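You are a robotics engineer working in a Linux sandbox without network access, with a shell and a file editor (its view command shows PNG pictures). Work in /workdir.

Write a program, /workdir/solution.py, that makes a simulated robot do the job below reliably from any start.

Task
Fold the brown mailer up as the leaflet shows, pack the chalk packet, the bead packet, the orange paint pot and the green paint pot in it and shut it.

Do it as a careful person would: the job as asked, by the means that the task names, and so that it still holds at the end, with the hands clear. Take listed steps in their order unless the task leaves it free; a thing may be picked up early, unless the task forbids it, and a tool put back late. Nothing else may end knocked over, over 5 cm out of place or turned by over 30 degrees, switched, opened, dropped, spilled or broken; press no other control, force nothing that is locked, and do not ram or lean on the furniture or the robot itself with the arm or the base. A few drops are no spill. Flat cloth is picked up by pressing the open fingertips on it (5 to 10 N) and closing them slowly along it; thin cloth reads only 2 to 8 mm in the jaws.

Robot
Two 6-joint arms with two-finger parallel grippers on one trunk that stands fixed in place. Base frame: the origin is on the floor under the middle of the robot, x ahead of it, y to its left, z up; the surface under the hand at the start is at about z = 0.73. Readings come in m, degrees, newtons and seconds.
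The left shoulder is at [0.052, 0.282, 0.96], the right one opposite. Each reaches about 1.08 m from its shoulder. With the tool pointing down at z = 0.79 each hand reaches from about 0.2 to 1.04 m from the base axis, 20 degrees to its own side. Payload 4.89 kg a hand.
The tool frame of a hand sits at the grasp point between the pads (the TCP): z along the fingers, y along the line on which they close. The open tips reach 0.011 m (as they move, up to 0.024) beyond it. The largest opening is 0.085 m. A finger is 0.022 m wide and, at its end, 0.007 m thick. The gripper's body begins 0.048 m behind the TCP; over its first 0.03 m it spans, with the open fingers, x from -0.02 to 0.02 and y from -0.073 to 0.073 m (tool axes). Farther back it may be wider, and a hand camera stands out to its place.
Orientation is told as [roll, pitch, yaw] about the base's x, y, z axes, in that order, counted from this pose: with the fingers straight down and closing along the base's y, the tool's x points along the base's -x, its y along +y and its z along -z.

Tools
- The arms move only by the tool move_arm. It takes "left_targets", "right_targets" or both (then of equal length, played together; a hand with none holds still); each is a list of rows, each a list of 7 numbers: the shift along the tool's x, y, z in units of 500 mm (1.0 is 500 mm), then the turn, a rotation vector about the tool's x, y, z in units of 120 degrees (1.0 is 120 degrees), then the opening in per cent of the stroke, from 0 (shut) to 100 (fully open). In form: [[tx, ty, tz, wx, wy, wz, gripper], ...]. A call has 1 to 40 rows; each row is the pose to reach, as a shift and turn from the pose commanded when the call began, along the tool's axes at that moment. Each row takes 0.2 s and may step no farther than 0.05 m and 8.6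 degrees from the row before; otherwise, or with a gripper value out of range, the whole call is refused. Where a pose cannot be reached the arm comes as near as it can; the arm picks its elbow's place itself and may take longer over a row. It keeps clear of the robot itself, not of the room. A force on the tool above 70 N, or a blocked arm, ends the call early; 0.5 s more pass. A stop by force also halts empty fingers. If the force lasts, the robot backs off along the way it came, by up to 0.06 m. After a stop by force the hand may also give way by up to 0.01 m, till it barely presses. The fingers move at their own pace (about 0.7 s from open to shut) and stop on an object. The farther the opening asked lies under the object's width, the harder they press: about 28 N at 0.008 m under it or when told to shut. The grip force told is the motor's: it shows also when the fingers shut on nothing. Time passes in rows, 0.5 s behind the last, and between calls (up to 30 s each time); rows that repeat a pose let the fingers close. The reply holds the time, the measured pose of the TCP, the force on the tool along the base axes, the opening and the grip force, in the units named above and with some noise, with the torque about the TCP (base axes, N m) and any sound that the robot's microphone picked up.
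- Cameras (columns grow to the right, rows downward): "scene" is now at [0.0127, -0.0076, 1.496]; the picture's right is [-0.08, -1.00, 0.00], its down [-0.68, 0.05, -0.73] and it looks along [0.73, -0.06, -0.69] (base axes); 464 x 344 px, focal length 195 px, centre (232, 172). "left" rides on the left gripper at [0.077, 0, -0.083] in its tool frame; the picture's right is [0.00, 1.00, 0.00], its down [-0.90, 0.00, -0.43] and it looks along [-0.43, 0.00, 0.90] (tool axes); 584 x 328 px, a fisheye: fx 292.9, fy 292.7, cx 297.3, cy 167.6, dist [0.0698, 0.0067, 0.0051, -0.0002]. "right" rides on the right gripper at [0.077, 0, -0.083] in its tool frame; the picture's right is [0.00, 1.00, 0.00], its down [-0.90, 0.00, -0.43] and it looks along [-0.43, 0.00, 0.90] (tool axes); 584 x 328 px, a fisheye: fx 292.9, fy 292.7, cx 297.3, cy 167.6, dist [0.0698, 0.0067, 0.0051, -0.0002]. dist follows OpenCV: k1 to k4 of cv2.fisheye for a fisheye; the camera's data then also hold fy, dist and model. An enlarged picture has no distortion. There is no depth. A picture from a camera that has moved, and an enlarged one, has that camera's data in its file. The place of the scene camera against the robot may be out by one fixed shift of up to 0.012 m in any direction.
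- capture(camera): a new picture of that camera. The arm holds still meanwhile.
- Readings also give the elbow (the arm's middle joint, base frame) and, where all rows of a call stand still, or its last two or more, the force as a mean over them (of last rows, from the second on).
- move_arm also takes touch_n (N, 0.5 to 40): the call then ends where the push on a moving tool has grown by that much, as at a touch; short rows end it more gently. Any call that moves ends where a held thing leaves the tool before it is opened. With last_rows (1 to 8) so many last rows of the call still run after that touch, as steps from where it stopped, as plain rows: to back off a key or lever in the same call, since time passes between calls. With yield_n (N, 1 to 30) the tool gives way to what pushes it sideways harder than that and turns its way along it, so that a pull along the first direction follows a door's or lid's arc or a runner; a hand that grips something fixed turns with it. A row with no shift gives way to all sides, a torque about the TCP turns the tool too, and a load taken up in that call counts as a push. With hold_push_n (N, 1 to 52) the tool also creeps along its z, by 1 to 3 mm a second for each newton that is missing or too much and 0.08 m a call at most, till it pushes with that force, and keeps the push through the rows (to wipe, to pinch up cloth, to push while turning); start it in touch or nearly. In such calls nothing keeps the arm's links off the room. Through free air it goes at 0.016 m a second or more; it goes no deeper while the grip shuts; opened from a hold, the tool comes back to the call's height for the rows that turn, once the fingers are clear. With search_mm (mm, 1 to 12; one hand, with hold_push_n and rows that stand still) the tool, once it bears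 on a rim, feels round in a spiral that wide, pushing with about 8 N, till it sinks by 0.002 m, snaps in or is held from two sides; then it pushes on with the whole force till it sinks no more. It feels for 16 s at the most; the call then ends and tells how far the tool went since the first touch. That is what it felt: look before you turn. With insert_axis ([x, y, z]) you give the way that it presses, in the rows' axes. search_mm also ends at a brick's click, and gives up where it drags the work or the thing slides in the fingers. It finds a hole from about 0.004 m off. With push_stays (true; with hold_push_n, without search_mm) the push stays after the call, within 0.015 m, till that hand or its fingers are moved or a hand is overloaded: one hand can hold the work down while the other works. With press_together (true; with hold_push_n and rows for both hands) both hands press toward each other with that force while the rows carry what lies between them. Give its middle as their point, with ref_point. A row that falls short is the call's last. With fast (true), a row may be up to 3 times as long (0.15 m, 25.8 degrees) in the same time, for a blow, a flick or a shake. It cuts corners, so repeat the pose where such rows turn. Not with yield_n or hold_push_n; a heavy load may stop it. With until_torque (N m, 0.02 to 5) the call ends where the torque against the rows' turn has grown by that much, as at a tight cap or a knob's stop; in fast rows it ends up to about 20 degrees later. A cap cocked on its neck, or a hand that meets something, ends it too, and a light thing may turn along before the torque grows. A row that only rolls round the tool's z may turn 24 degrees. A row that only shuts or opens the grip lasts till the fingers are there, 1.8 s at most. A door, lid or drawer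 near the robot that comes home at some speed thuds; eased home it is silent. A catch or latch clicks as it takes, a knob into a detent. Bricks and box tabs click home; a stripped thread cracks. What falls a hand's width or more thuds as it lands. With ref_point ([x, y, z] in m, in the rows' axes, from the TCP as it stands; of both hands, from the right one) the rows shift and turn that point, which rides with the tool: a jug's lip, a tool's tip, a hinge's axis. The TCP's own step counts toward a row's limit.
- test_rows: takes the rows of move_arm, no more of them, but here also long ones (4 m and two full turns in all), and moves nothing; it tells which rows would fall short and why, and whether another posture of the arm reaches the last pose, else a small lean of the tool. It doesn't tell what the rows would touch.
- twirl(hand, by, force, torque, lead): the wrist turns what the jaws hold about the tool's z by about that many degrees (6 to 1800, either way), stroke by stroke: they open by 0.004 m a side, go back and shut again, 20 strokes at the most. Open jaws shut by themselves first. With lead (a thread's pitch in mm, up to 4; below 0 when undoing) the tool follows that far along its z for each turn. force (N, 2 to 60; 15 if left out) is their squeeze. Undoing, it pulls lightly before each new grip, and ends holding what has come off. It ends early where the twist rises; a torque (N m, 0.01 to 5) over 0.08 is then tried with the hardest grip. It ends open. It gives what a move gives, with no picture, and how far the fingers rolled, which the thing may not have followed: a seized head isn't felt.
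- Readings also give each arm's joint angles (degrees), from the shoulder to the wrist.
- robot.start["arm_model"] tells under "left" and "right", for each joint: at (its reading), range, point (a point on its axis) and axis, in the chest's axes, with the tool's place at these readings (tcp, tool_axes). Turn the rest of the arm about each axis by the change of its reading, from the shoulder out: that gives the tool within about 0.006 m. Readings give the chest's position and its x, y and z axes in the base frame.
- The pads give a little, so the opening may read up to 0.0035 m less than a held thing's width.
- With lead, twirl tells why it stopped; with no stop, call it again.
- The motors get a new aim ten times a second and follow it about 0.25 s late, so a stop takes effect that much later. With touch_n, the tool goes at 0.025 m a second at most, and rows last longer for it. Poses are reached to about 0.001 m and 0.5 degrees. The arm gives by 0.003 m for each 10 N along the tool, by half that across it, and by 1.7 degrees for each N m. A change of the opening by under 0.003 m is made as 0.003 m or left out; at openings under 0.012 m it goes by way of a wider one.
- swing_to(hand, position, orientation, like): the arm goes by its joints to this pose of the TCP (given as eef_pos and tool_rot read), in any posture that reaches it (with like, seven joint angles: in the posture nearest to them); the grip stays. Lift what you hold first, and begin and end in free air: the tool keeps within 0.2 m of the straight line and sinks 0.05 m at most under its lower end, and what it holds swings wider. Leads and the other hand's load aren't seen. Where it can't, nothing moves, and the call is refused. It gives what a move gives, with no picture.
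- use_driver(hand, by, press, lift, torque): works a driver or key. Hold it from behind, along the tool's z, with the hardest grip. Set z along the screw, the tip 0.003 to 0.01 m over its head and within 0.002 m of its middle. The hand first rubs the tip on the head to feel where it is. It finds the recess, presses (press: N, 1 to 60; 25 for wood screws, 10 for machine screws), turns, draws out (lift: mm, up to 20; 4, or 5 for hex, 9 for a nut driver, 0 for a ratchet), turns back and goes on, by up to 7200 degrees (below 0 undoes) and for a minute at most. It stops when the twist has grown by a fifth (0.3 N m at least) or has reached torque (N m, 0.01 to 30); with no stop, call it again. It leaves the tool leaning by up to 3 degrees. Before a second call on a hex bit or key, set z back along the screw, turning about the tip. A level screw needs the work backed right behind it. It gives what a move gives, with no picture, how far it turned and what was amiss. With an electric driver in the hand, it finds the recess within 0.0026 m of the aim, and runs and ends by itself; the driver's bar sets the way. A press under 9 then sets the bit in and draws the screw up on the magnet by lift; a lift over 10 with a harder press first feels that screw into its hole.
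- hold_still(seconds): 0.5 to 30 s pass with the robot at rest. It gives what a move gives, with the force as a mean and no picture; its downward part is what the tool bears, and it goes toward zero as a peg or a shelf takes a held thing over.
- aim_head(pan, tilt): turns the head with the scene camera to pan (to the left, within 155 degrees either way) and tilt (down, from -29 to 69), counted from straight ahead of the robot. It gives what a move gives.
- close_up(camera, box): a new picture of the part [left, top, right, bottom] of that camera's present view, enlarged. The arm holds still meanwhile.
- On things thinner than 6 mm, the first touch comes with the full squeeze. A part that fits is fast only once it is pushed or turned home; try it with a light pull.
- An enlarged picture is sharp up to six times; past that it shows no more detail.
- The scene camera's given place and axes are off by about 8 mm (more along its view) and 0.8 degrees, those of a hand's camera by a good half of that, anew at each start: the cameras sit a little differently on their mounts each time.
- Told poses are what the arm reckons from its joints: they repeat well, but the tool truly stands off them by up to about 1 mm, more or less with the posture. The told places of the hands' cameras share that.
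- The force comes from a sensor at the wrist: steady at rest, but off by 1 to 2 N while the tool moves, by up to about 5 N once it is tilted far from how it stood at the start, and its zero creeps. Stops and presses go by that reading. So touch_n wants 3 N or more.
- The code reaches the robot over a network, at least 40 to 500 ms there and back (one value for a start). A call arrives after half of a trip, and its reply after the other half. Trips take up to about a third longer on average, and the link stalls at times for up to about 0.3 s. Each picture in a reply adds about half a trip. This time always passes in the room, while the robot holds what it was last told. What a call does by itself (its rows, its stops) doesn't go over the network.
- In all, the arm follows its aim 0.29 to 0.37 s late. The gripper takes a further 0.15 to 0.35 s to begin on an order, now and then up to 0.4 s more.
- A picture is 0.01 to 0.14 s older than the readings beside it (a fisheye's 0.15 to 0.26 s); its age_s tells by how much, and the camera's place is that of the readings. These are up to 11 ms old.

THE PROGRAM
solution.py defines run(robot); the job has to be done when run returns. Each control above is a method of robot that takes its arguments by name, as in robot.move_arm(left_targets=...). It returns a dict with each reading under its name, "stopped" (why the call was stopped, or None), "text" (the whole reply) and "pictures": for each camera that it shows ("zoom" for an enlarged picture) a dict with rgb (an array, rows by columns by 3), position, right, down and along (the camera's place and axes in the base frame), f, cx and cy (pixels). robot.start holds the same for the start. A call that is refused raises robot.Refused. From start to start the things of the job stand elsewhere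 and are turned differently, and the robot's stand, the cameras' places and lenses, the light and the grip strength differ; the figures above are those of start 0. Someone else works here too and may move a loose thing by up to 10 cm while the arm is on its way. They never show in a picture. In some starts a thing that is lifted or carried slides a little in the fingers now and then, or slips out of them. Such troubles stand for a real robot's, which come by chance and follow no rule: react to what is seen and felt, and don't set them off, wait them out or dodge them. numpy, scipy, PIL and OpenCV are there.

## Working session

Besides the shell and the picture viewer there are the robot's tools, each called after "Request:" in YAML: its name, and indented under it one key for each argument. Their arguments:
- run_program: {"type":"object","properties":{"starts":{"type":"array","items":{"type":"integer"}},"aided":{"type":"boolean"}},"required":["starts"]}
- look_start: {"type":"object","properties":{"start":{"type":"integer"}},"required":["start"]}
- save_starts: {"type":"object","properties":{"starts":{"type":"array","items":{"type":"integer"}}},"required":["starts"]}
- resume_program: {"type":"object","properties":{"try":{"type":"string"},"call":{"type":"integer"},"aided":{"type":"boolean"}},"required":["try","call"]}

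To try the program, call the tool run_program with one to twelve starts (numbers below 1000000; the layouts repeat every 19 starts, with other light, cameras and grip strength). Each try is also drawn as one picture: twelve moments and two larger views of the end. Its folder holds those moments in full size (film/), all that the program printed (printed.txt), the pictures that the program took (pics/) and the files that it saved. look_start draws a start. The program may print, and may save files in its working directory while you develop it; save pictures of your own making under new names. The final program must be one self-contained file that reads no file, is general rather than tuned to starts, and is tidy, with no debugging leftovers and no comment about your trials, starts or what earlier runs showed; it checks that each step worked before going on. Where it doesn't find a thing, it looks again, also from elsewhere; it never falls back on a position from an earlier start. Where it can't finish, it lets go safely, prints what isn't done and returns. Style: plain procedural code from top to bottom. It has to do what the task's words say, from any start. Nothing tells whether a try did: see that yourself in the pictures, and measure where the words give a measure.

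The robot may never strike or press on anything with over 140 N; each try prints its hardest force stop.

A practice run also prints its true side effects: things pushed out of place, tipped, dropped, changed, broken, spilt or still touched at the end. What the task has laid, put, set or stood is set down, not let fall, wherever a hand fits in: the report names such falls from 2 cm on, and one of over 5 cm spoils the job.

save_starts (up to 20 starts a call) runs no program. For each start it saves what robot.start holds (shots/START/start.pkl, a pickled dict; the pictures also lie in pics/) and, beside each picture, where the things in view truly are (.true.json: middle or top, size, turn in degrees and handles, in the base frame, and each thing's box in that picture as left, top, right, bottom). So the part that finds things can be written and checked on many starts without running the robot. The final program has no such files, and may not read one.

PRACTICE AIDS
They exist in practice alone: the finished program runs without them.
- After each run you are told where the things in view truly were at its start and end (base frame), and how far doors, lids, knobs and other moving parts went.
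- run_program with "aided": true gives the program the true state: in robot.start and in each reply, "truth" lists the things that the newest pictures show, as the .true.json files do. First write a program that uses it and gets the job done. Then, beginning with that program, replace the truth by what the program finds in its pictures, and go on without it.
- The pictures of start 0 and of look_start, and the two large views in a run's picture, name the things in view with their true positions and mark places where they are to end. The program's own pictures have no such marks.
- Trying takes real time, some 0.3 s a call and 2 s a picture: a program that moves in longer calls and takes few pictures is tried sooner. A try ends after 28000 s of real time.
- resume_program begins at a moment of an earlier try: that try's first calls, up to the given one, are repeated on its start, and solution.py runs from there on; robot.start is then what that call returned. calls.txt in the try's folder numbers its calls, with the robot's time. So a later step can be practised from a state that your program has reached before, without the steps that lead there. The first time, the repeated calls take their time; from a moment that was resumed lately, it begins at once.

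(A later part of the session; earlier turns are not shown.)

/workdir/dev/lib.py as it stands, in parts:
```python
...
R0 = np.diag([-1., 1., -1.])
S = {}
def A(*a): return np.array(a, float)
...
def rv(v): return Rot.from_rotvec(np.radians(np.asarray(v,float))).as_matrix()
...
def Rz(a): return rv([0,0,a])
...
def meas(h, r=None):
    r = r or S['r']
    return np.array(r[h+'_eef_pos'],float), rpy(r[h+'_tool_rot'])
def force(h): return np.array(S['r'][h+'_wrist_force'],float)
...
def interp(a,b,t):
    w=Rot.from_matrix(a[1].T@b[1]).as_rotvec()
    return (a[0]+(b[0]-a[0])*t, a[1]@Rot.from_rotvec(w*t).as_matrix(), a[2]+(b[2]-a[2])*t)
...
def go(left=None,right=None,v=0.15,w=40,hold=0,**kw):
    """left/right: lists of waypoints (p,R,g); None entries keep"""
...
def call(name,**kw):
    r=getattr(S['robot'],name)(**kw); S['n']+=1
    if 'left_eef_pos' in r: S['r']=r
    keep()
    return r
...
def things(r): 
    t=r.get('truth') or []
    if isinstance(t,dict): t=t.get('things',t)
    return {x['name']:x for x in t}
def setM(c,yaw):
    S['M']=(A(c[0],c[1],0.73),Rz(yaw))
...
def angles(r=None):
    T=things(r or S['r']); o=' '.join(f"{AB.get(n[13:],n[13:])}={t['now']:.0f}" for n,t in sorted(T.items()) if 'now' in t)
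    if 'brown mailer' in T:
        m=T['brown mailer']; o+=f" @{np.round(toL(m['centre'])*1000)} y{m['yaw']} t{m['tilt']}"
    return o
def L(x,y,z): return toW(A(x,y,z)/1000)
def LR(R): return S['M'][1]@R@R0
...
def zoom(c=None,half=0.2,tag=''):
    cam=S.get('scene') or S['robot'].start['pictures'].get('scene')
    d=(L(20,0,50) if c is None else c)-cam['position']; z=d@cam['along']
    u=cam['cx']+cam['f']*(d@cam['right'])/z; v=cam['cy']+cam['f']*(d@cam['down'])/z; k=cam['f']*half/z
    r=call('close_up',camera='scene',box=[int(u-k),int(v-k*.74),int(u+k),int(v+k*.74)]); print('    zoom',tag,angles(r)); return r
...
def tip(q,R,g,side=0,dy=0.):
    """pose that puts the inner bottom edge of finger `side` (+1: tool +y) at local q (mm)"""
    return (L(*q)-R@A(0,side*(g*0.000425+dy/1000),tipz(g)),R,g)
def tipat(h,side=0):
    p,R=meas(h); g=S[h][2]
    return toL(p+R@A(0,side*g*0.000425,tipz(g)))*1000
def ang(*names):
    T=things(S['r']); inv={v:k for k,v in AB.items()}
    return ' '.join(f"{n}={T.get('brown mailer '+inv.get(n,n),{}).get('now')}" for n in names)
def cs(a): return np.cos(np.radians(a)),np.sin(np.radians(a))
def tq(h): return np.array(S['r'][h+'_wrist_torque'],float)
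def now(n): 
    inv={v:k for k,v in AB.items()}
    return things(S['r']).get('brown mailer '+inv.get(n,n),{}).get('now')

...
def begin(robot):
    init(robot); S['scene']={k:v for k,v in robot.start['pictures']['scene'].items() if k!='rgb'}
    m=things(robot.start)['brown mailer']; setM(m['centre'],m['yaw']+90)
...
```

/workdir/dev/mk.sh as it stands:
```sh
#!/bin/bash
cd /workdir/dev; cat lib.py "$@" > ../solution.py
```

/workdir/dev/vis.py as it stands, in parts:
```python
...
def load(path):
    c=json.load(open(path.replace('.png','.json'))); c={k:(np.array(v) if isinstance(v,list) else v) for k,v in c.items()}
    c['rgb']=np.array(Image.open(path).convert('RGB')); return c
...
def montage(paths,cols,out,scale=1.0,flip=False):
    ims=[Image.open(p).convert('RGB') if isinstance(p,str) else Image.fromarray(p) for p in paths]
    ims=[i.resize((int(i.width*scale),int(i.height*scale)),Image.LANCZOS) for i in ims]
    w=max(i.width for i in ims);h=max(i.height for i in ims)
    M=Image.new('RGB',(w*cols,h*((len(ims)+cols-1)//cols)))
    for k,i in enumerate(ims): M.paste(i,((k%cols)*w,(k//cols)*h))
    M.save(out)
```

View /workdir/start0/pics/000_scene.png

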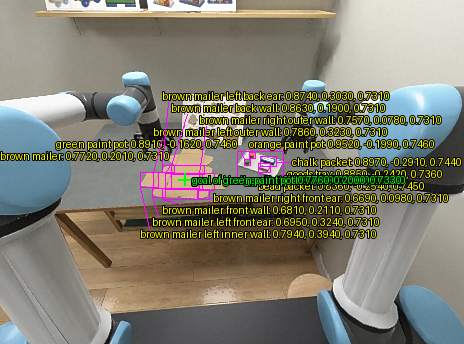

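```bash
cd /workdir; ls start0 start0/pics runs/015_start17 runs/015_start17/pics runs/015_start17/film pics | head -80; cat runs/015_start17/printed.txt | tail -50; python3 - <<'E'
import json,glob
for s in range(19):
    T=json.load(open(f'shots/{s}/pics/000_scene.true.json'))
    T=T if isinstance(T,list) else T.get('things',T)
    print(s,[(t['name'],[round(x,3) for x in t.get('centre',[])][:2],t.get('yaw')) for t in T if t['name'] in('brown mailer',) or 'tray' in t['name'] or 'leaf' in t['name']])
E
```

```text
pics:

runs/015_start17:
calls.txt
film
film.png
pics
printed.txt
solution.py
state.pkl

runs/015_start17/film:
00_0s.png
01_6s.png
02_13s.png
03_20s.png
04_26s.png
05_33s.png
06_40s.png
07_48s.png
08_55s.png
09_63s.png
10_71s.png
11_71s.png

runs/015_start17/pics:
000_left.json
000_left.png
000_right.json
000_right.png
000_scene.json
000_scene.png
033_zoom.json
033_zoom.png

start0:
pics

start0/pics:
000_left.json
000_left.png
000_right.json
000_right.png
000_scene.json
000_scene.png
50.7
free F=22.6 rfe=0.0
[10]  t=26.3 | L [44.4 43.9 23.4] e=[ 2.4 -0.   8.9] F=[ 4.3 -0.5 18.7] w=0.0 | R [-150.2  -30.4   29.3] e=[-0.2 -0.4  0.3] F=[-0.2  0.   0.5] w=0.0
100 F=98.0 [-3.8  0.5  0.5] [-65.3257 -29.6811  46.5005]
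   free F=50.2 12
115 F=113.3 [-3.3  0.2  1.6] [-53.4529 -29.9621  43.6004]
   free F=59.1 14
130 F=128.1 [-3.6  0.4  1. ] [-43.5355 -30.0012  37.7002]
   free F=67.7 16
145 F=140.6 [-7.5  0.4  6. ] [-35.8614 -30.1397  31.2005]
   free F=75.8 18
   !!STOP stopped in row 16 (left hand): the force on the tool passed its limit at 70 N (the readings are from after the stop); the commanded pose is now the measured one
160 F=136.5 [-1.5  0.   4.6] [-32.6141 -29.6353  31.5003]
   free F=77.9 20
172 F=146.5 [-7.5 -0.4 21.9] [-21.6029 -28.3715  19.3   ]
   free F=82.2 22
    zoom  B=0 F=82 lbe=1 lfe=-10 LI=-0 LO=0 LT=0 Lid=-0 rfe=-10 RO=0 @[24. -1.  1.] y-89.0 t0
0 [('brown mailer', [0.772, 0.201], -97.0), ('goods tray', [0.885, -0.242], 149.0)]
1 [('brown mailer', [0.638, 0.123], -106.0), ('goods tray', [0.749, -0.318], 170.0)]
2 [('brown mailer', [0.717, 0.169], -63.0), ('goods tray', [0.74, -0.202], 110.0)]
3 [('brown mailer', [0.571, 0.035], -106.0)]
4 [('brown mailer', [0.758, 0.037], -55.0)]
5 [('brown mailer', [0.695, 0.1], -115.0)]
6 [('brown mailer', [0.699, 0.2], -112.0)]
7 [('brown mailer', [0.75, 0.01], -69.0), ('goods tray', [0.767, -0.299], -100.0)]
8 [('brown mailer', [0.844, 0.274], 66.0), ('goods tray', [0.811, -0.133], 171.0)]
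9 [('brown mailer', [0.711, 0.11], -57.0), ('goods tray', [0.72, -0.244], -29.0)]
10 [('brown mailer', [0.778, 0.18], -62.0), ('goods tray', [0.771, -0.233], -162.0)]
11 [('brown mailer', [0.736, 0.191], -32.0)]
12 [('brown mailer', [0.705, 0.172], -117.0), ('goods tray', [0.836, -0.141], 86.0)]
13 [('brown mailer', [0.721, 0.202], -124.0)]
14 [('brown mailer', [0.719, 0.107], -72.0), ('goods tray', [0.847, -0.238], 173.0)]
15 [('brown mailer', [0.722, 0.073], -119.0), ('goods tray', [0.807, -0.3], 131.0)]
16 [('brown mailer', [0.691, 0.141], -128.0), ('goods tray', [0.782, -0.263], 71.0)]
17 [('brown mailer', [0.696, 0.162], -93.0)]
18 [('brown mailer', [0.787, 0.187], -69.0), ('goods tray', [0.863, -0.247], 161.0)]
```

View /workdir/runs/015_start17/pics/033_zoom.png

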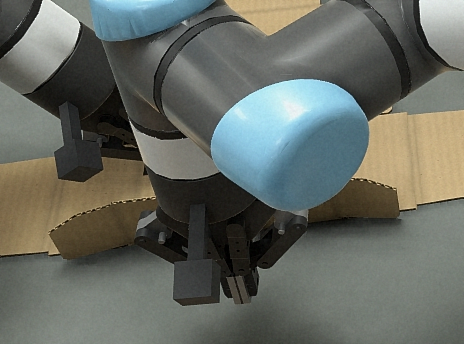

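View /workdir/runs/015_start17/film.png

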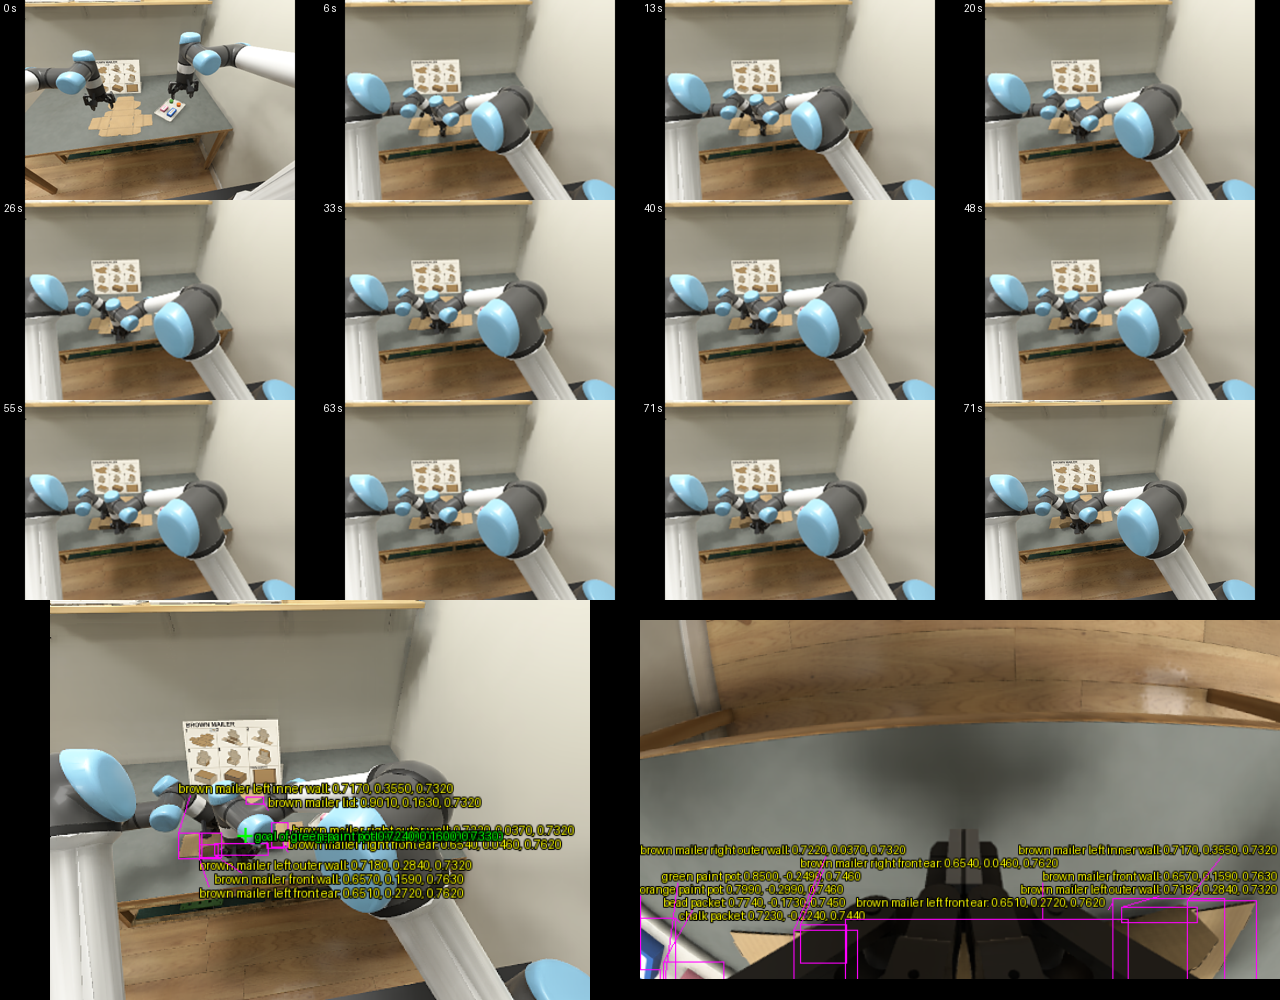

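```bash
cd /workdir; ls runs/002_start0/pics runs/003_start0/pics runs/004_start17/pics; ls /tmp/*.png 2>/dev/null | head -40; python3 - <<'E'
import json,glob
T=json.load(open(f'shots/17/pics/000_scene.true.json'))
print(type(T))
T=T if isinstance(T,list) else T.get('things',T)
for t in T[:20]: print(json.dumps(t)[:600])
E
```

```text
runs/002_start0/pics:
000_left.json
000_left.png
000_right.json
000_right.png
000_scene.json
000_scene.png
001_zoom.json
001_zoom.png
002_zoom.json
002_zoom.png
003_zoom.json
003_zoom.png
004_zoom.json
004_zoom.png
005_zoom.json
005_zoom.png

runs/003_start0/pics:
000_left.json
000_left.png
000_right.json
000_right.png
000_scene.json
000_scene.png
002_left.json
002_left.png
003_zoom.json
003_zoom.png
004_zoom.json
004_zoom.png
005_zoom.json
005_zoom.png
006_zoom.json
006_zoom.png
007_zoom.json
007_zoom.png
008_zoom.json
008_zoom.png
009_zoom.json
009_zoom.png
010_zoom.json
010_zoom.png
015_right.json
015_right.png
017_right.json
017_right.png
020_right.json
020_right.png
022_right.json
022_right.png

runs/004_start17/pics:
000_left.json
000_left.png
000_right.json
000_right.png
000_scene.json
000_scene.png
010_zoom.json
010_zoom.png
013_zoom.json
013_zoom.png
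015_zoom.json
015_zoom.png
017_zoom.json
017_zoom.png
020_zoom.json
020_zoom.png
022_zoom.json
022_zoom.png
025_zoom.json
025_zoom.png
/tmp/a.png
/tmp/all.png
/tmp/b.png
/tmp/left.png
/tmp/right.png
/tmp/scene.png
<class 'dict'>
{"name": "brown mailer", "centre": [0.696, 0.162, 0.731], "size": [0.181, 0.118, 0.003], "yaw": -93.0, "tilt": 0, "foot_top_z": [0.73, 0.733], "box": [142, 198, 188, 222]}
{"name": "chalk packet", "centre": [0.723, -0.224, 0.744], "size": [0.04, 0.086, 0.02], "yaw": 45.0, "tilt": 0, "foot_top_z": [0.734, 0.754], "box": [243, 185, 261, 202]}
{"name": "brown mailer inside", "top": [0.7, 0.162, 0.733], "size": [0.137, 0.091], "yaw": -93.0}
{"name": "bead packet", "centre": [0.774, -0.173, 0.745], "size": [0.04, 0.062, 0.022], "yaw": 45.0, "tilt": 0, "foot_top_z": [0.734, 0.756], "box": [232, 180, 247, 194]}
{"name": "orange paint pot", "centre": [0.799, -0.299, 0.746], "size": [0.035, 0.035, 0.024], "yaw": 45.0, "tilt": 0, "foot_top_z": [0.734, 0.758], "box": [260, 176, 268, 184]}
{"name": "green paint pot", "centre": [0.85, -0.249, 0.746], "size": [0.035, 0.035, 0.024], "yaw": 45.0, "tilt": 0, "foot_top_z": [0.734, 0.758], "box": [248, 171, 255, 178]}
{"name": "brown mailer front wall", "centre": [0.605, 0.167, 0.731], "moves": "turns", "axis": [0.06, 1.0, 0.0], "pivot": [0.637, 0.165, 0.731], "now": 0.0, "shut_open": [90.0, 0.0], "box": [140, 219, 186, 235]}
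{"name": "brown mailer left front ear", "centre": [0.613, 0.281, 0.731], "handles": [[0.618, 0.301, 0.731]], "moves": "turns", "axis": [1.0, -0.06, 0.0], "pivot": [0.61, 0.255, 0.731], "now": -0.0, "shut_open": [90.0, 0.0], "box": [126, 222, 143, 235]}
{"name": "brown mailer right front ear", "centre": [0.599, 0.054, 0.731], "handles": [[0.602, 0.033, 0.731]], "moves": "turns", "axis": [-1.0, 0.06, 0.0], "pivot": [0.599, 0.08, 0.731], "now": -0.0, "shut_open": [90.0, 0.0], "box": [185, 218, 199, 232]}
{"name": "brown mailer left outer wall", "centre": [0.704, 0.285, 0.731], "moves": "turns", "axis": [1.0, -0.06, 0.0], "pivot": [0.702, 0.252, 0.731], "now": -0.0, "shut_open": [90.0, 0.0], "box": [126, 200, 147, 223]}
{"name": "brown mailer left wall top", "centre": [0.706, 0.321, 0.731], "moves": "turns", "axis": [1.0, -0.06, 0.0], "pivot": [0.706, 0.317, 0.731], "now": 0.0, "shut_open": [90.0, 0.0], "box": [124, 202, 132, 223]}
{"name": "brown mailer right outer wall", "centre": [0.689, 0.039, 0.731], "moves": "turns", "axis": [-1.0, 0.06, 0.0], "pivot": [0.691, 0.071, 0.731], "now": -0.0, "shut_open": [90.0, 0.0], "box": [187, 197, 203, 219]}
{"name": "brown mailer left inner wall", "centre": [0.708, 0.356, 0.731], "handles": [[0.71, 0.38, 0.731]], "moves": "turns", "axis": [1.0, -0.06, 0.0], "pivot": [0.706, 0.324, 0.731], "now": 0.0, "shut_open": [90.0, 0.0], "box": [109, 202, 131, 223]}
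{"name": "brown mailer back wall", "centre": [0.788, 0.156, 0.731], "moves": "turns", "axis": [-0.06, -1.0, 0.0], "pivot": [0.755, 0.158, 0.731], "now": -0.0, "shut_open": [90.0, 0.0], "box": [148, 188, 188, 200]}
{"name": "brown mailer right wall top", "centre": [0.687, 0.003, 0.731], "moves": "turns", "axis": [-1.0, 0.06, 0.0], "pivot": [0.687, 0.006, 0.731], "now": 0.0, "shut_open": [90.0, 0.0], "box": [202, 197, 204, 217]}
{"name": "brown mailer left back ear", "centre": [0.793, 0.27, 0.731], "handles": [[0.791, 0.291, 0.731]], "moves": "turns", "axis": [1.0, -0.06, 0.0], "pivot": [0.794, 0.243, 0.731], "now": 0.0, "shut_open": [90.0, 0.0], "box": [136, 190, 151, 201]}
```

View /workdir/runs/002_start0/pics/002_zoom.png

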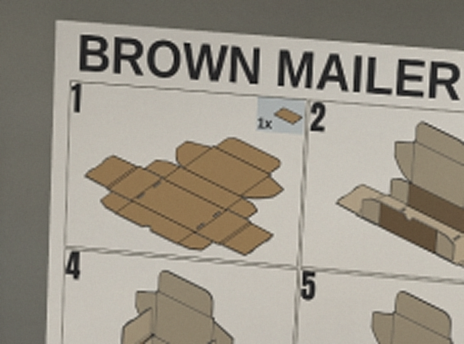

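```bash
cd /workdir; python3 - <<'E'
import sys; sys.path.insert(0,'dev')
from vis import *
montage(sorted(glob.glob('runs/003_start0/pics/0*zoom.png'))+sorted(glob.glob('runs/002_start0/pics/0*zoom.png')),4,'/tmp/a.png',0.8)
E
```

```text
(no output)
```

View /tmp/a.png

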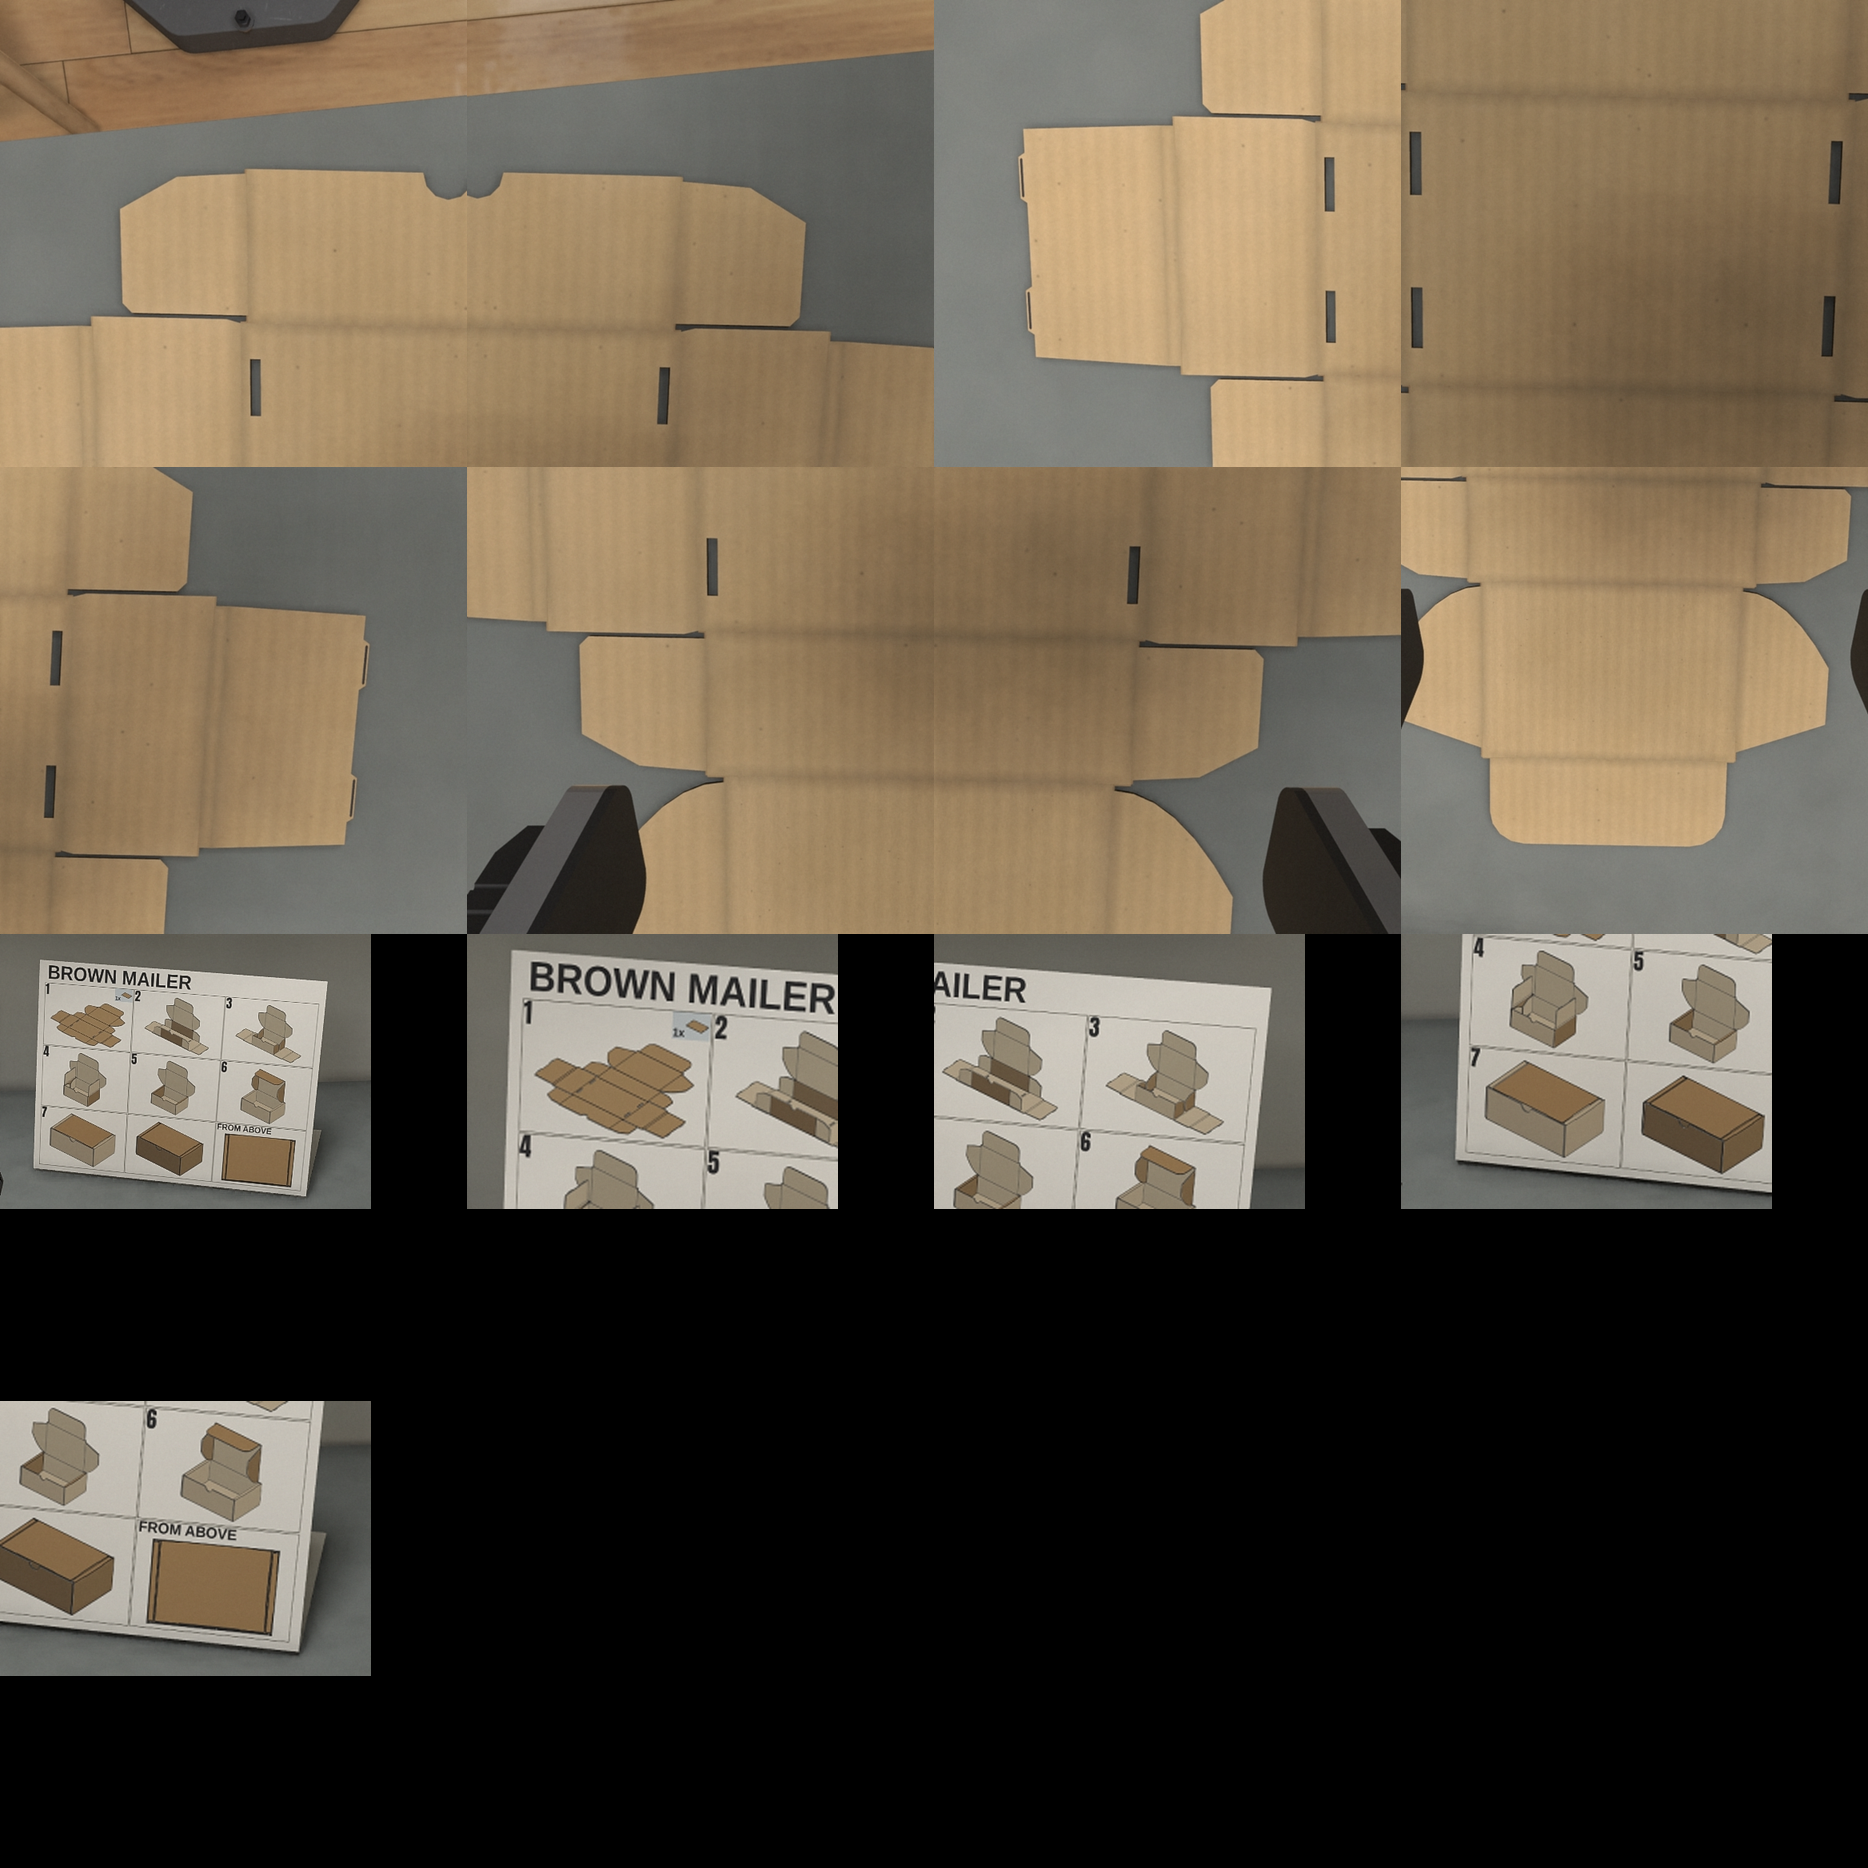

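```bash
cd /workdir/dev; python3 - <<'E'
import pickle,numpy as np
d=pickle.load(open('../shots/17/start.pkl','rb'))
m=d['arm_model']
for h in m:
    print(h, m[h] if not isinstance(m[h],dict) else '')
    if isinstance(m[h],dict):
        for k,v in m[h].items(): print('  ',k,v)
print([k for k in d])
E
cat >> lib.py <<'E'

def ori(cam,lean=0,to=0):
    """camera toward azimuth cam, hand leaning by lean toward azimuth to (blank frame)"""
    c,s=cs(to); return LR(rv(A(-s,c,0)*lean)@Rz(cam-180))
def truthM():
    r=S['r']
    if 'brown mailer' not in things(r): r=call('capture',camera='scene')
    T=things(r)
    if 'brown mailer' not in T: print('no truth'); return
    m=T['brown mailer']; old=S['M']; setM(m['centre'],m['yaw']+90)
    d=old[1].T@(S['M'][0]-old[0]); print('   M moved',np.round(d[:2]*1000),np.round(Rot.from_matrix(old[1].T@S['M'][1]).as_rotvec()[2]*57.3,1),'tilt',m['tilt'])
def up(h,z,g=None):
    p,R,g0=S[h]; return (A(p[0],p[1],max(p[2],0.73+z/1000)),R,g0 if g is None else g)
def park(h,g=None):
    s=1 if h=='left' else -1
    return [up(h,150,g),(A(0.55,s*0.45,0.98),R0,g)]
def pin(h,x,y,R,n=24):
    go(**{h:[tip((x,y,60),R,0),tip((x,y,12),R,0)]},v=0.2)
    go(**{h:tip((x,y,-5),R,0)},touch_n=5); z=tipat(h)[2]
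    p,_,_=tip((x,y,z-n/2),R,0)
    go(**{h:(p-A(0.004*n/24,0,0),R,0)},v=0.03,hold=2); print('   pin',h,round(z,1),force(h))
def unpin(h,z=60):
    p,R,g=S[h]; m=meas(h)[0]
    go(**{h:[(m+A(0,0,0.004),R,g)]},v=0.04); go(**{h:(m+A(0,0,z/1000),R,g)})
def shift(h,c,yaw,cam=180,at=(0,0),via=None):
    R=ori(cam)
    go(**{h:[tip((*at,100),R,100),tip((*at,12),R,100)]},v=0.25,w=43)
    go(**{h:tip((*at,-5),R,100)},touch_n=4); z=tipat(h)[2]
    W=[tip((*at,z-3),R,100)]
    for cc,yy in (via or [])+[(c,yaw)]:
        setM(cc,yy); W.append(tip((*at,z-3),ori(cam),100))
    go(**{h:W},v=0.08,w=30,hold=2); print('   drag',z,force(h),tq(h))
    go(**{h:tip((*at,100),ori(cam),100)}); truthM()
def scoop(h,e,az,r,cam,end=50):
    """lift the edge at point e (mm) whose outward direction is azimuth az, hinge r inside"""
    R=ori(cam,3,az); o=A(*cs(az),0); side=1 if (S['M'][1].T@R[:,1])@o>0 else -1
    def P(d,z): return tip(A(*e,z)-o*d,R,100,side)
    go(**{h:[P(-9,60),P(-9,10)]},v=0.2); go(**{h:P(-9,-5)},touch_n=4); z=tipat(h,side)[2]
    return P,z
def scoop2(h,P,z,r,end=50,d=5):
    go(**{h:[P(d,z-.3),P(d,z+4),P(d-5,z+3),P(d-5,z-.5),P(d+.5,z-.5)]},v=0.015,hold=2); f0=force(h)
    go(**{h:[P(d+.5+r*(1-cs(b)[0]),z-.3+(r-2)*cs(b)[1]) for b in np.linspace(0,end,11)]},v=0.05,hold=1); print('   scoop z',round(z,1),f0,force(h),angles())
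def onwall(hinge,az,th,r,R,half=7,g=0):
    """shut tip touching the outer face of a panel hinged at `hinge`, flat direction az, folded by th"""
    o=A(*cs(az),0); c,s=cs(th); u=o*c+A(0,0,s); n=o*s-A(0,0,c); Q=S['M'][1].T@R
    d=1.35+7*abs(Q[:,1]@n)+10*abs(Q[:,0]@n)
    return tip(A(*hinge,1.35)+u*r+n*d,R,g)
E
cat > e4.py <<'E'
def run(robot):
    begin(robot)
    shift('left',(0.68,0.17),90,cam=135)
    go(left=tip((25,35,60),ori(0,40,0),0))
    P,z=scoop('right',(-124.3,35),180,65,90)
    pin('left',25,35,ori(0,40,0))
    scoop2('right',P,z,65)
    if now('F')<10: return
    R=ori(90,25,180); H=(-59,35)
    go(right=[P(-15,60),tip((-150,35,40),R,0),tip((-150,35,10),R,0)],v=0.1,hold=2); print('free',ang('F'),S['n'])
    def on(b): return onwall(H,180,b,np.interp(b,[20,70],[58,50]),R)
    go(right=[tip((-122,35,10),R,0)]+[on(b) for b in range(30,91,10)],v=0.08); print(ang('F'),force('right'))
    for a,t in ((128,0),(128,20),(145,0),(155,0),(165,0),(175,0)):
        r=go(right=[on(b) for b in np.linspace(85,a,8)],v=0.06,hold=3); print(a,ang('F','lfe','rfe'),force('right'),tipat('right'),force('left'),S['n'])
        if r['stopped']: break
        if t: call('hold_still',seconds=t); print('  held',ang('F'),force('right'))
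        f=force('right')
        go(right=[on(b) for b in np.linspace(a,60,8)],v=0.08,hold=3); print('   free',angles(),S['n'])
        if np.linalg.norm(f)>28: break
    zoom(L(0,0,30),0.2)
E
./mk.sh e4.py
```

```text
left 
   at [8.89, 9.08, 0.0, 100.84, 109.84, 90.06, 8.8]
   range [[-170.0, 170.0], [-95.0, 112.0], [0.0, 0.0], [2.0, 164.0], [-66.0, 273.0], [-170.0, 170.0], [-175.0, 175.0]]
   point [[0.06, 0.42, 0.0], [0.0387, 0.2837, 0.0], [0.0387, 0.2837, 0.0], [0.1252, 0.4027, 0.4197], [0.4893, 0.3458, 0.2861], [0.4697, 0.2203, 0.2861], [0.5684, 0.205, 0.186]]
   axis [[0.0, 0.0, -1.0], [0.1545, 0.988, 0.0], [0.0, 0.0, 0.0], [0.1545, 0.988, 0.0], [-0.1545, -0.988, 0.0], [0.988, -0.1545, -0.0014], [0.0012, -0.0013, 1.0]]
   slides [False, False, False, False, False, False, False]
   tcp [0.5682, 0.2052, 0.044]
   tool_axes [[-1.0, 0.0014, 0.0012], [0.0014, 1.0, 0.0013], [-0.0012, 0.0013, -1.0]]
right 
   at [8.89, 0.01, 0.0, 100.69, 100.71, 89.99, 8.88]
   range [[-170.0, 170.0], [-95.0, 112.0], [0.0, 0.0], [2.0, 164.0], [-66.0, 273.0], [-170.0, 170.0], [-175.0, 175.0]]
   point [[0.06, -0.42, 0.0], [0.0387, -0.2837, 0.0], [0.0387, -0.2837, 0.0], [0.059, -0.4131, 0.425], [0.4396, -0.3536, 0.3522], [0.42, -0.2281, 0.3522], [0.5188, -0.2126, 0.2522]]
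   axis [[0.0, 0.0, 1.0], [-0.1545, 0.988, 0.0], [0.0, 0.0, 0.0], [-0.1545, 0.988, 0.0], [0.1545, -0.988, 0.0], [-0.988, -0.1545, -0.0002], [0.0001, 0.0001, -1.0]]
   slides [False, False, False, False, False, False, False]
   tcp [0.5188, -0.2126, 0.1102]
   tool_axes [[-1.0, -0.0001, -0.0001], [-0.0001, 1.0, 0.0001], [0.0001, 0.0001, -1.0]]
['stopped', 'text', 'time', 'left_eef_pos', 'left_tool_rot', 'left_wrist_force', 'left_wrist_torque', 'left_gripper_width', 'left_finger_force', 'left_joint angles', 'left_elbow', 'right_eef_pos', 'right_tool_rot', 'right_wrist_force', 'right_wrist_torque', 'right_gripper_width', 'right_finger_force', 'right_joint angles', 'right_elbow', 'chest position', 'chest axes', 'head pan, tilt', 'pictures', 'arm_model']
```

Request:
run_program:
  starts: [17]
  aided: true

```text
start 17: the program crashed; ended at 14 s after 5 calls; force stops 0; side effects: none; picture: runs/016_start17/film.png
truly, at the start (base frame, m): brown mailer middle [0.696, 0.162, 0.731], turned -93.0 degrees; chalk packet middle [0.723, -0.224, 0.744], turned 45.0 degrees; brown mailer inside top [0.7, 0.162, 0.733], turned -93.0 degrees; bead packet middle [0.774, -0.173, 0.745], turned 45.0 degrees; orange paint pot middle [0.799, -0.299, 0.746], turned 45.0 degrees; green paint pot middle [0.85, -0.249, 0.746], turned 45.0 degrees; brown mailer front wall middle [0.605, 0.167, 0.731], turned to 0.0 degrees (shut 90.0, open 0.0); brown mailer left front ear middle [0.613, 0.281, 0.731], turned to -0.0 degrees (shut 90.0, open 0.0); brown mailer right front ear middle [0.599, 0.054, 0.731], turned to -0.0 degrees (shut 90.0, open 0.0); brown mailer left outer wall middle [0.704, 0.285, 0.731], turned to -0.0 degrees (shut 90.0, open 0.0);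 brown mailer left wall top middle [0.706, 0.321, 0.731], turned to 0.0 degrees (shut 90.0, open 0.0); brown mailer right outer wall middle [0.689, 0.039, 0.731], turned to -0.0 degrees (shut 90.0, open 0.0); brown mailer left inner wall middle [0.708, 0.356, 0.731], turned to 0.0 degrees (shut 90.0, open 0.0); brown mailer back wall middle [0.788, 0.156, 0.731], turned to -0.0 degrees (shut 90.0, open 0.0); brown mailer right wall top middle [0.687, 0.003, 0.731], turned to 0.0 degrees (shut 90.0, open 0.0); brown mailer left back ear middle [0.793, 0.27, 0.731], turned to 0.0 degrees (shut 90.0, open 0.0)
truly, at the end (base frame, m): brown mailer middle [0.693, 0.162, 0.731], turned -92.0 degrees; chalk packet middle [0.723, -0.224, 0.744], turned 45.0 degrees; brown mailer inside top [0.697, 0.162, 0.733], turned -92.0 degrees; bead packet middle [0.774, -0.173, 0.745], turned 45.0 degrees; orange paint pot middle [0.799, -0.299, 0.746], turned 45.0 degrees; green paint pot middle [0.85, -0.249, 0.746], turned 45.0 degrees; brown mailer back wall middle [0.784, 0.159, 0.732], turned to 0.0 degrees (shut 90.0, open 0.0); brown mailer left back ear middle [0.787, 0.272, 0.732], turned to 0.0 degrees (shut 90.0, open 0.0); brown mailer left outer wall middle [0.697, 0.285, 0.732], turned to 0.0 degrees (shut 90.0, open 0.0); brown mailer left wall top middle [0.699, 0.321, 0.732], turned to -0.0 degrees (shut 90.0, open 0.0); brown mailer front wall middle [0.601, 0.165, 0.732], turned to 0.0 degrees (shut 90.0, open 0.0); brown mailer lid middle [0.874, 0.155, 0.731], turned to -0.0 degrees (shut 90.0, open 0.0); brown mailer left front ear middle [0.607, 0.279, 0.732], turned to 0.0 degrees (shut 90.0, open 0.0); brown mailer right back ear middle [0.779, 0.045,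 0.732], turned to 0.0 degrees (shut 90.0, open 0.0); brown mailer left lid wing middle [0.878, 0.259, 0.732], turned to 0.0 degrees (shut 90.0, open 0.0); brown mailer right outer wall middle [0.688, 0.038, 0.732], turned to 0.0 degrees (shut 90.0, open 0.0)
truly, parts that move: brown mailer front wall turns from 90 (shut) to 0 (open) degrees: 0 at the start, 0 to 0 on the way, 0 at the end; brown mailer left front ear turns from 90 (shut) to 0 (open) degrees: -0 at the start, -0 to -0 on the way, 0 at the end; brown mailer right front ear turns from 90 (shut) to 0 (open) degrees: -0 at the start, -0 to -0 on the way, 0 at the end; brown mailer left outer wall turns from 90 (shut) to 0 (open) degrees: -0 at the start, -0 to 0.1 on the way, 0 at the end; brown mailer left wall top turns from 90 (shut) to 0 (open) degrees: 0 at the start, 0 to 0 on the way, -0 at the end; brown mailer right outer wall turns from 90 (shut) to 0 (open) degrees: -0 at the start, -0 to -0 on the way, 0 at the end; brown mailer left inner wall turns from 90 (shut) to 0 (open) degrees: 0 at the start, 0 to 0 on the way, 0 at the end; brown mailer back wall turns from 90 (shut) to 0 (open) degrees: -0 at the start, -0 to -0 on the way, 0 at the end
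   drag 2.400016753953848 [-0.1 -0.1  6.5] [-0.05 -0.04 -0.16]
   M moved [ -8. -13.] -92.0 tilt 0
   !! {'left hand out of reach, approached as far as the arm can': 'row 17 (row 17: joint 6 at its end (1 is at the shoulder); short by 0.004 m and 9.0 degrees)'}
Traceback (most recent call last):
  File "solution.py", line 189, in run
    go(left=tip((25,35,60),ori(0,40,0),0))
    ~~^^^^^^^^^^^^^^^^^^^^^^^^^^^^^^^^^^^^
  File "solution.py", line 43, in go
    return play(rows,**kw)
  File "solution.py", line 57, in play
    if any('out of reach' in k for k in odd) and not S.get('lenient'): raise SystemError('short')
                                                                       ^^^^^^^^^^^^^^^^^^^^^^^^^^
SystemError: short
```

```bash
cd /workdir/dev; python3 - <<'E'
s=open('lib.py').read()
s=s.replace("def shift(h,c,yaw,cam=180,at=(0,0),via=None):","def shift(h,c,yaw,cam=90,at=(0,90),via=None,n=6):")
s=s.replace("W=[tip((*at,z-3),R,100)]","W=[tip((*at,z-n),R,100)]").replace("W.append(tip((*at,z-3),ori(cam),100))","W.append(tip((*at,z-n),ori(cam),100))")
s=s.replace("go(**{h:W},v=0.08,w=30,hold=2); print('   drag',z,force(h),tq(h))","go(**{h:W},v=0.08,w=30); print('   drag',z,force(h),tq(h))")
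open('lib.py','w').write(s)
s=open('e4.py').read()
s=s.replace("shift('left',(0.68,0.17),90,cam=135)","shift('left',(0.68,0.17),90)\n    if S['M'][1][1,0]<0.9: return")
open('e4.py','w').write(s)
E
./mk.sh e4.py
```

```text
(no output)
```

Request:
run_program:
  starts: [17]
  aided: true

```text
start 17: the program ran to its end; ended at 11 s after 4 calls; force stops 0; side effects: none; picture: runs/017_start17/film.png
truly, at the start (base frame, m): brown mailer middle [0.696, 0.162, 0.731], turned -93.0 degrees; chalk packet middle [0.723, -0.224, 0.744], turned 45.0 degrees; brown mailer inside top [0.7, 0.162, 0.733], turned -93.0 degrees; bead packet middle [0.774, -0.173, 0.745], turned 45.0 degrees; orange paint pot middle [0.799, -0.299, 0.746], turned 45.0 degrees; green paint pot middle [0.85, -0.249, 0.746], turned 45.0 degrees; brown mailer front wall middle [0.605, 0.167, 0.731], turned to 0.0 degrees (shut 90.0, open 0.0); brown mailer left front ear middle [0.613, 0.281, 0.731], turned to -0.0 degrees (shut 90.0, open 0.0); brown mailer right front ear middle [0.599, 0.054, 0.731], turned to -0.0 degrees (shut 90.0, open 0.0); brown mailer left outer wall middle [0.704, 0.285, 0.731], turned to -0.0 degrees (shut 90.0, open 0.0); brown mailer left wall top middle [0.706, 0.321, 0.731], turned to 0.0 degrees (shut 90.0, open 0.0); brown mailer right outer wall middle [0.689, 0.039, 0.731], turned to -0.0 degrees (shut 90.0, open 0.0); brown mailer left inner wall middle [0.708, 0.356, 0.731], turned to 0.0 degrees (shut 90.0, open 0.0); brown mailer back wall middle [0.788, 0.156, 0.731], turned to -0.0 degrees (shut 90.0, open 0.0); brown mailer right wall top middle [0.687, 0.003, 0.731], turned to 0.0 degrees (shut 90.0, open 0.0); brown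 mailer left back ear middle [0.793, 0.27, 0.731], turned to 0.0 degrees (shut 90.0, open 0.0)
truly, at the end (base frame, m): brown mailer middle [0.65, 0.132, 0.732], turned -52.0 degrees; chalk packet middle [0.723, -0.224, 0.744], turned 45.0 degrees; brown mailer inside top [0.653, 0.135, 0.733], turned -52.0 degrees; bead packet middle [0.774, -0.173, 0.745], turned 45.0 degrees; orange paint pot middle [0.799, -0.299, 0.746], turned 45.0 degrees; green paint pot middle [0.85, -0.249, 0.746], turned 45.0 degrees; brown mailer left outer wall middle [0.574, 0.23, 0.732], turned to -0.0 degrees (shut 90.0, open 0.0); brown mailer left front ear middle [0.509, 0.167, 0.732], turned to 0.1 degrees (shut 90.0, open 0.0); brown mailer front wall middle [0.578, 0.077, 0.732], turned to 0.1 degrees (shut 90.0, open 0.0); brown mailer left wall top middle [0.552, 0.259, 0.732], turned to 0.2 degrees (shut 90.0, open 0.0); brown mailer left back ear middle [0.651, 0.278, 0.732], turned to 0.1 degrees (shut 90.0, open 0.0); brown mailer left inner wall middle [0.531, 0.286, 0.732], turned to -0.0 degrees (shut 90.0, open 0.0); brown mailer back wall middle [0.722, 0.189, 0.732], turned to -0.0 degrees (shut 90.0, open 0.0); brown mailer right outer wall middle [0.725, 0.035, 0.732], turned to 0.0 degrees (shut 90.0, open 0.0); brown mailer right front ear middle [0.648, -0.013, 0.732], turned to 0.1 degrees (shut 90.0, open 0.0); brown mailer left lid wing middle [0.73, 0.326, 0.732], turned to 0.1 degrees (shut 90.0, open 0.0)
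truly, parts that move: brown mailer front wall turns from 90 (shut) to 0 (open) degrees: 0 at the start, 0 to 0.1 on the way, 0.1 at the end; brown mailer left front ear turns from 90 (shut) to 0 (open) degrees: -0 at the start, -0 to 0.1 on the way, 0.1 at the end; brown mailer right front ear turns from 90 (shut) to 0 (open) degrees: -0 at the start, -0 to 0.1 on the way, 0.1 at the end; brown mailer left outer wall turns from 90 (shut) to 0 (open) degrees: -0 at the start, -0 to -0 on the way, -0 at the end; brown mailer left wall top turns from 90 (shut) to 0 (open) degrees: 0 at the start, 0 to 0.2 on the way, 0.2 at the end; brown mailer right outer wall turns from 90 (shut) to 0 (open) degrees: -0 at the start, -0 to -0 on the way, 0 at the end; brown mailer left inner wall turns from 90 (shut) to 0 (open) degrees: 0 at the start, 0 to 0 on the way, -0 at the end; brown mailer back wall turns from 90 (shut) to 0 (open) degrees: -0 at the start, -0 to -0 on the way, -0 at the end
   drag 2.600083769616179 [ 3.5  3.  10.2] [ 0.21  0.03 -0.16]
   M moved [-38.  30.] -52.0 tilt 0
```

```bash
cd /workdir/dev; cat > e5.py <<'E'
def drag(h,at,cam,n,path,g=100,v=0.08):
    R=ori(cam); c0=S['M'][0][:2].copy(); y0=np.degrees(np.arctan2(S['M'][1][1,0],S['M'][1][0,0]))
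    go(**{h:[tip((*at,20),R,g),tip((*at,8),R,g)]},v=0.25,w=43)
    go(**{h:tip((*at,-5),R,g)},touch_n=4); z=tipat(h)[2]
    go(**{h:tip((*at,z-n),R,g)},hold=2); f0=force(h); W=[]
    for dx,dy,da in path:
        setM(c0+A(dx,dy)/1000,y0+da); W.append(tip((*at,z-n),ori(cam),g))
    go(**{h:W},v=v,w=40); print('drag',at,n,g,path[-1],f0,force(h),tq(h))
    go(**{h:tip((*at,20),ori(cam),g)}); truthM()
def circ(r,k,a): return [(r*(cs(t*360*k)[0]-1),r*cs(t*360*k)[1],a*t) for t in np.linspace(0,1,12*k+1)[1:]]
def run(robot):
    begin(robot)
    drag('left',(0,0),135,3,[(0,80,0)])
    drag('left',(0,0),135,8,[(0,-40,0)])
    drag('left',(0,0),135,4,[(0,-40,0)],g=0)
    drag('left',(0,0),135,3,circ(20,3,30))
    drag('left',(0,90),90,3,circ(20,3,30))
    drag('left',(0,159),90,3,[(0,0,15)])
    drag('left',(0,195),90,3,[(0,0,15)])
    drag('left',(0,90),90,3,circ(8,3,-30))
E
./mk.sh e5.py
```

```text
(no output)
```

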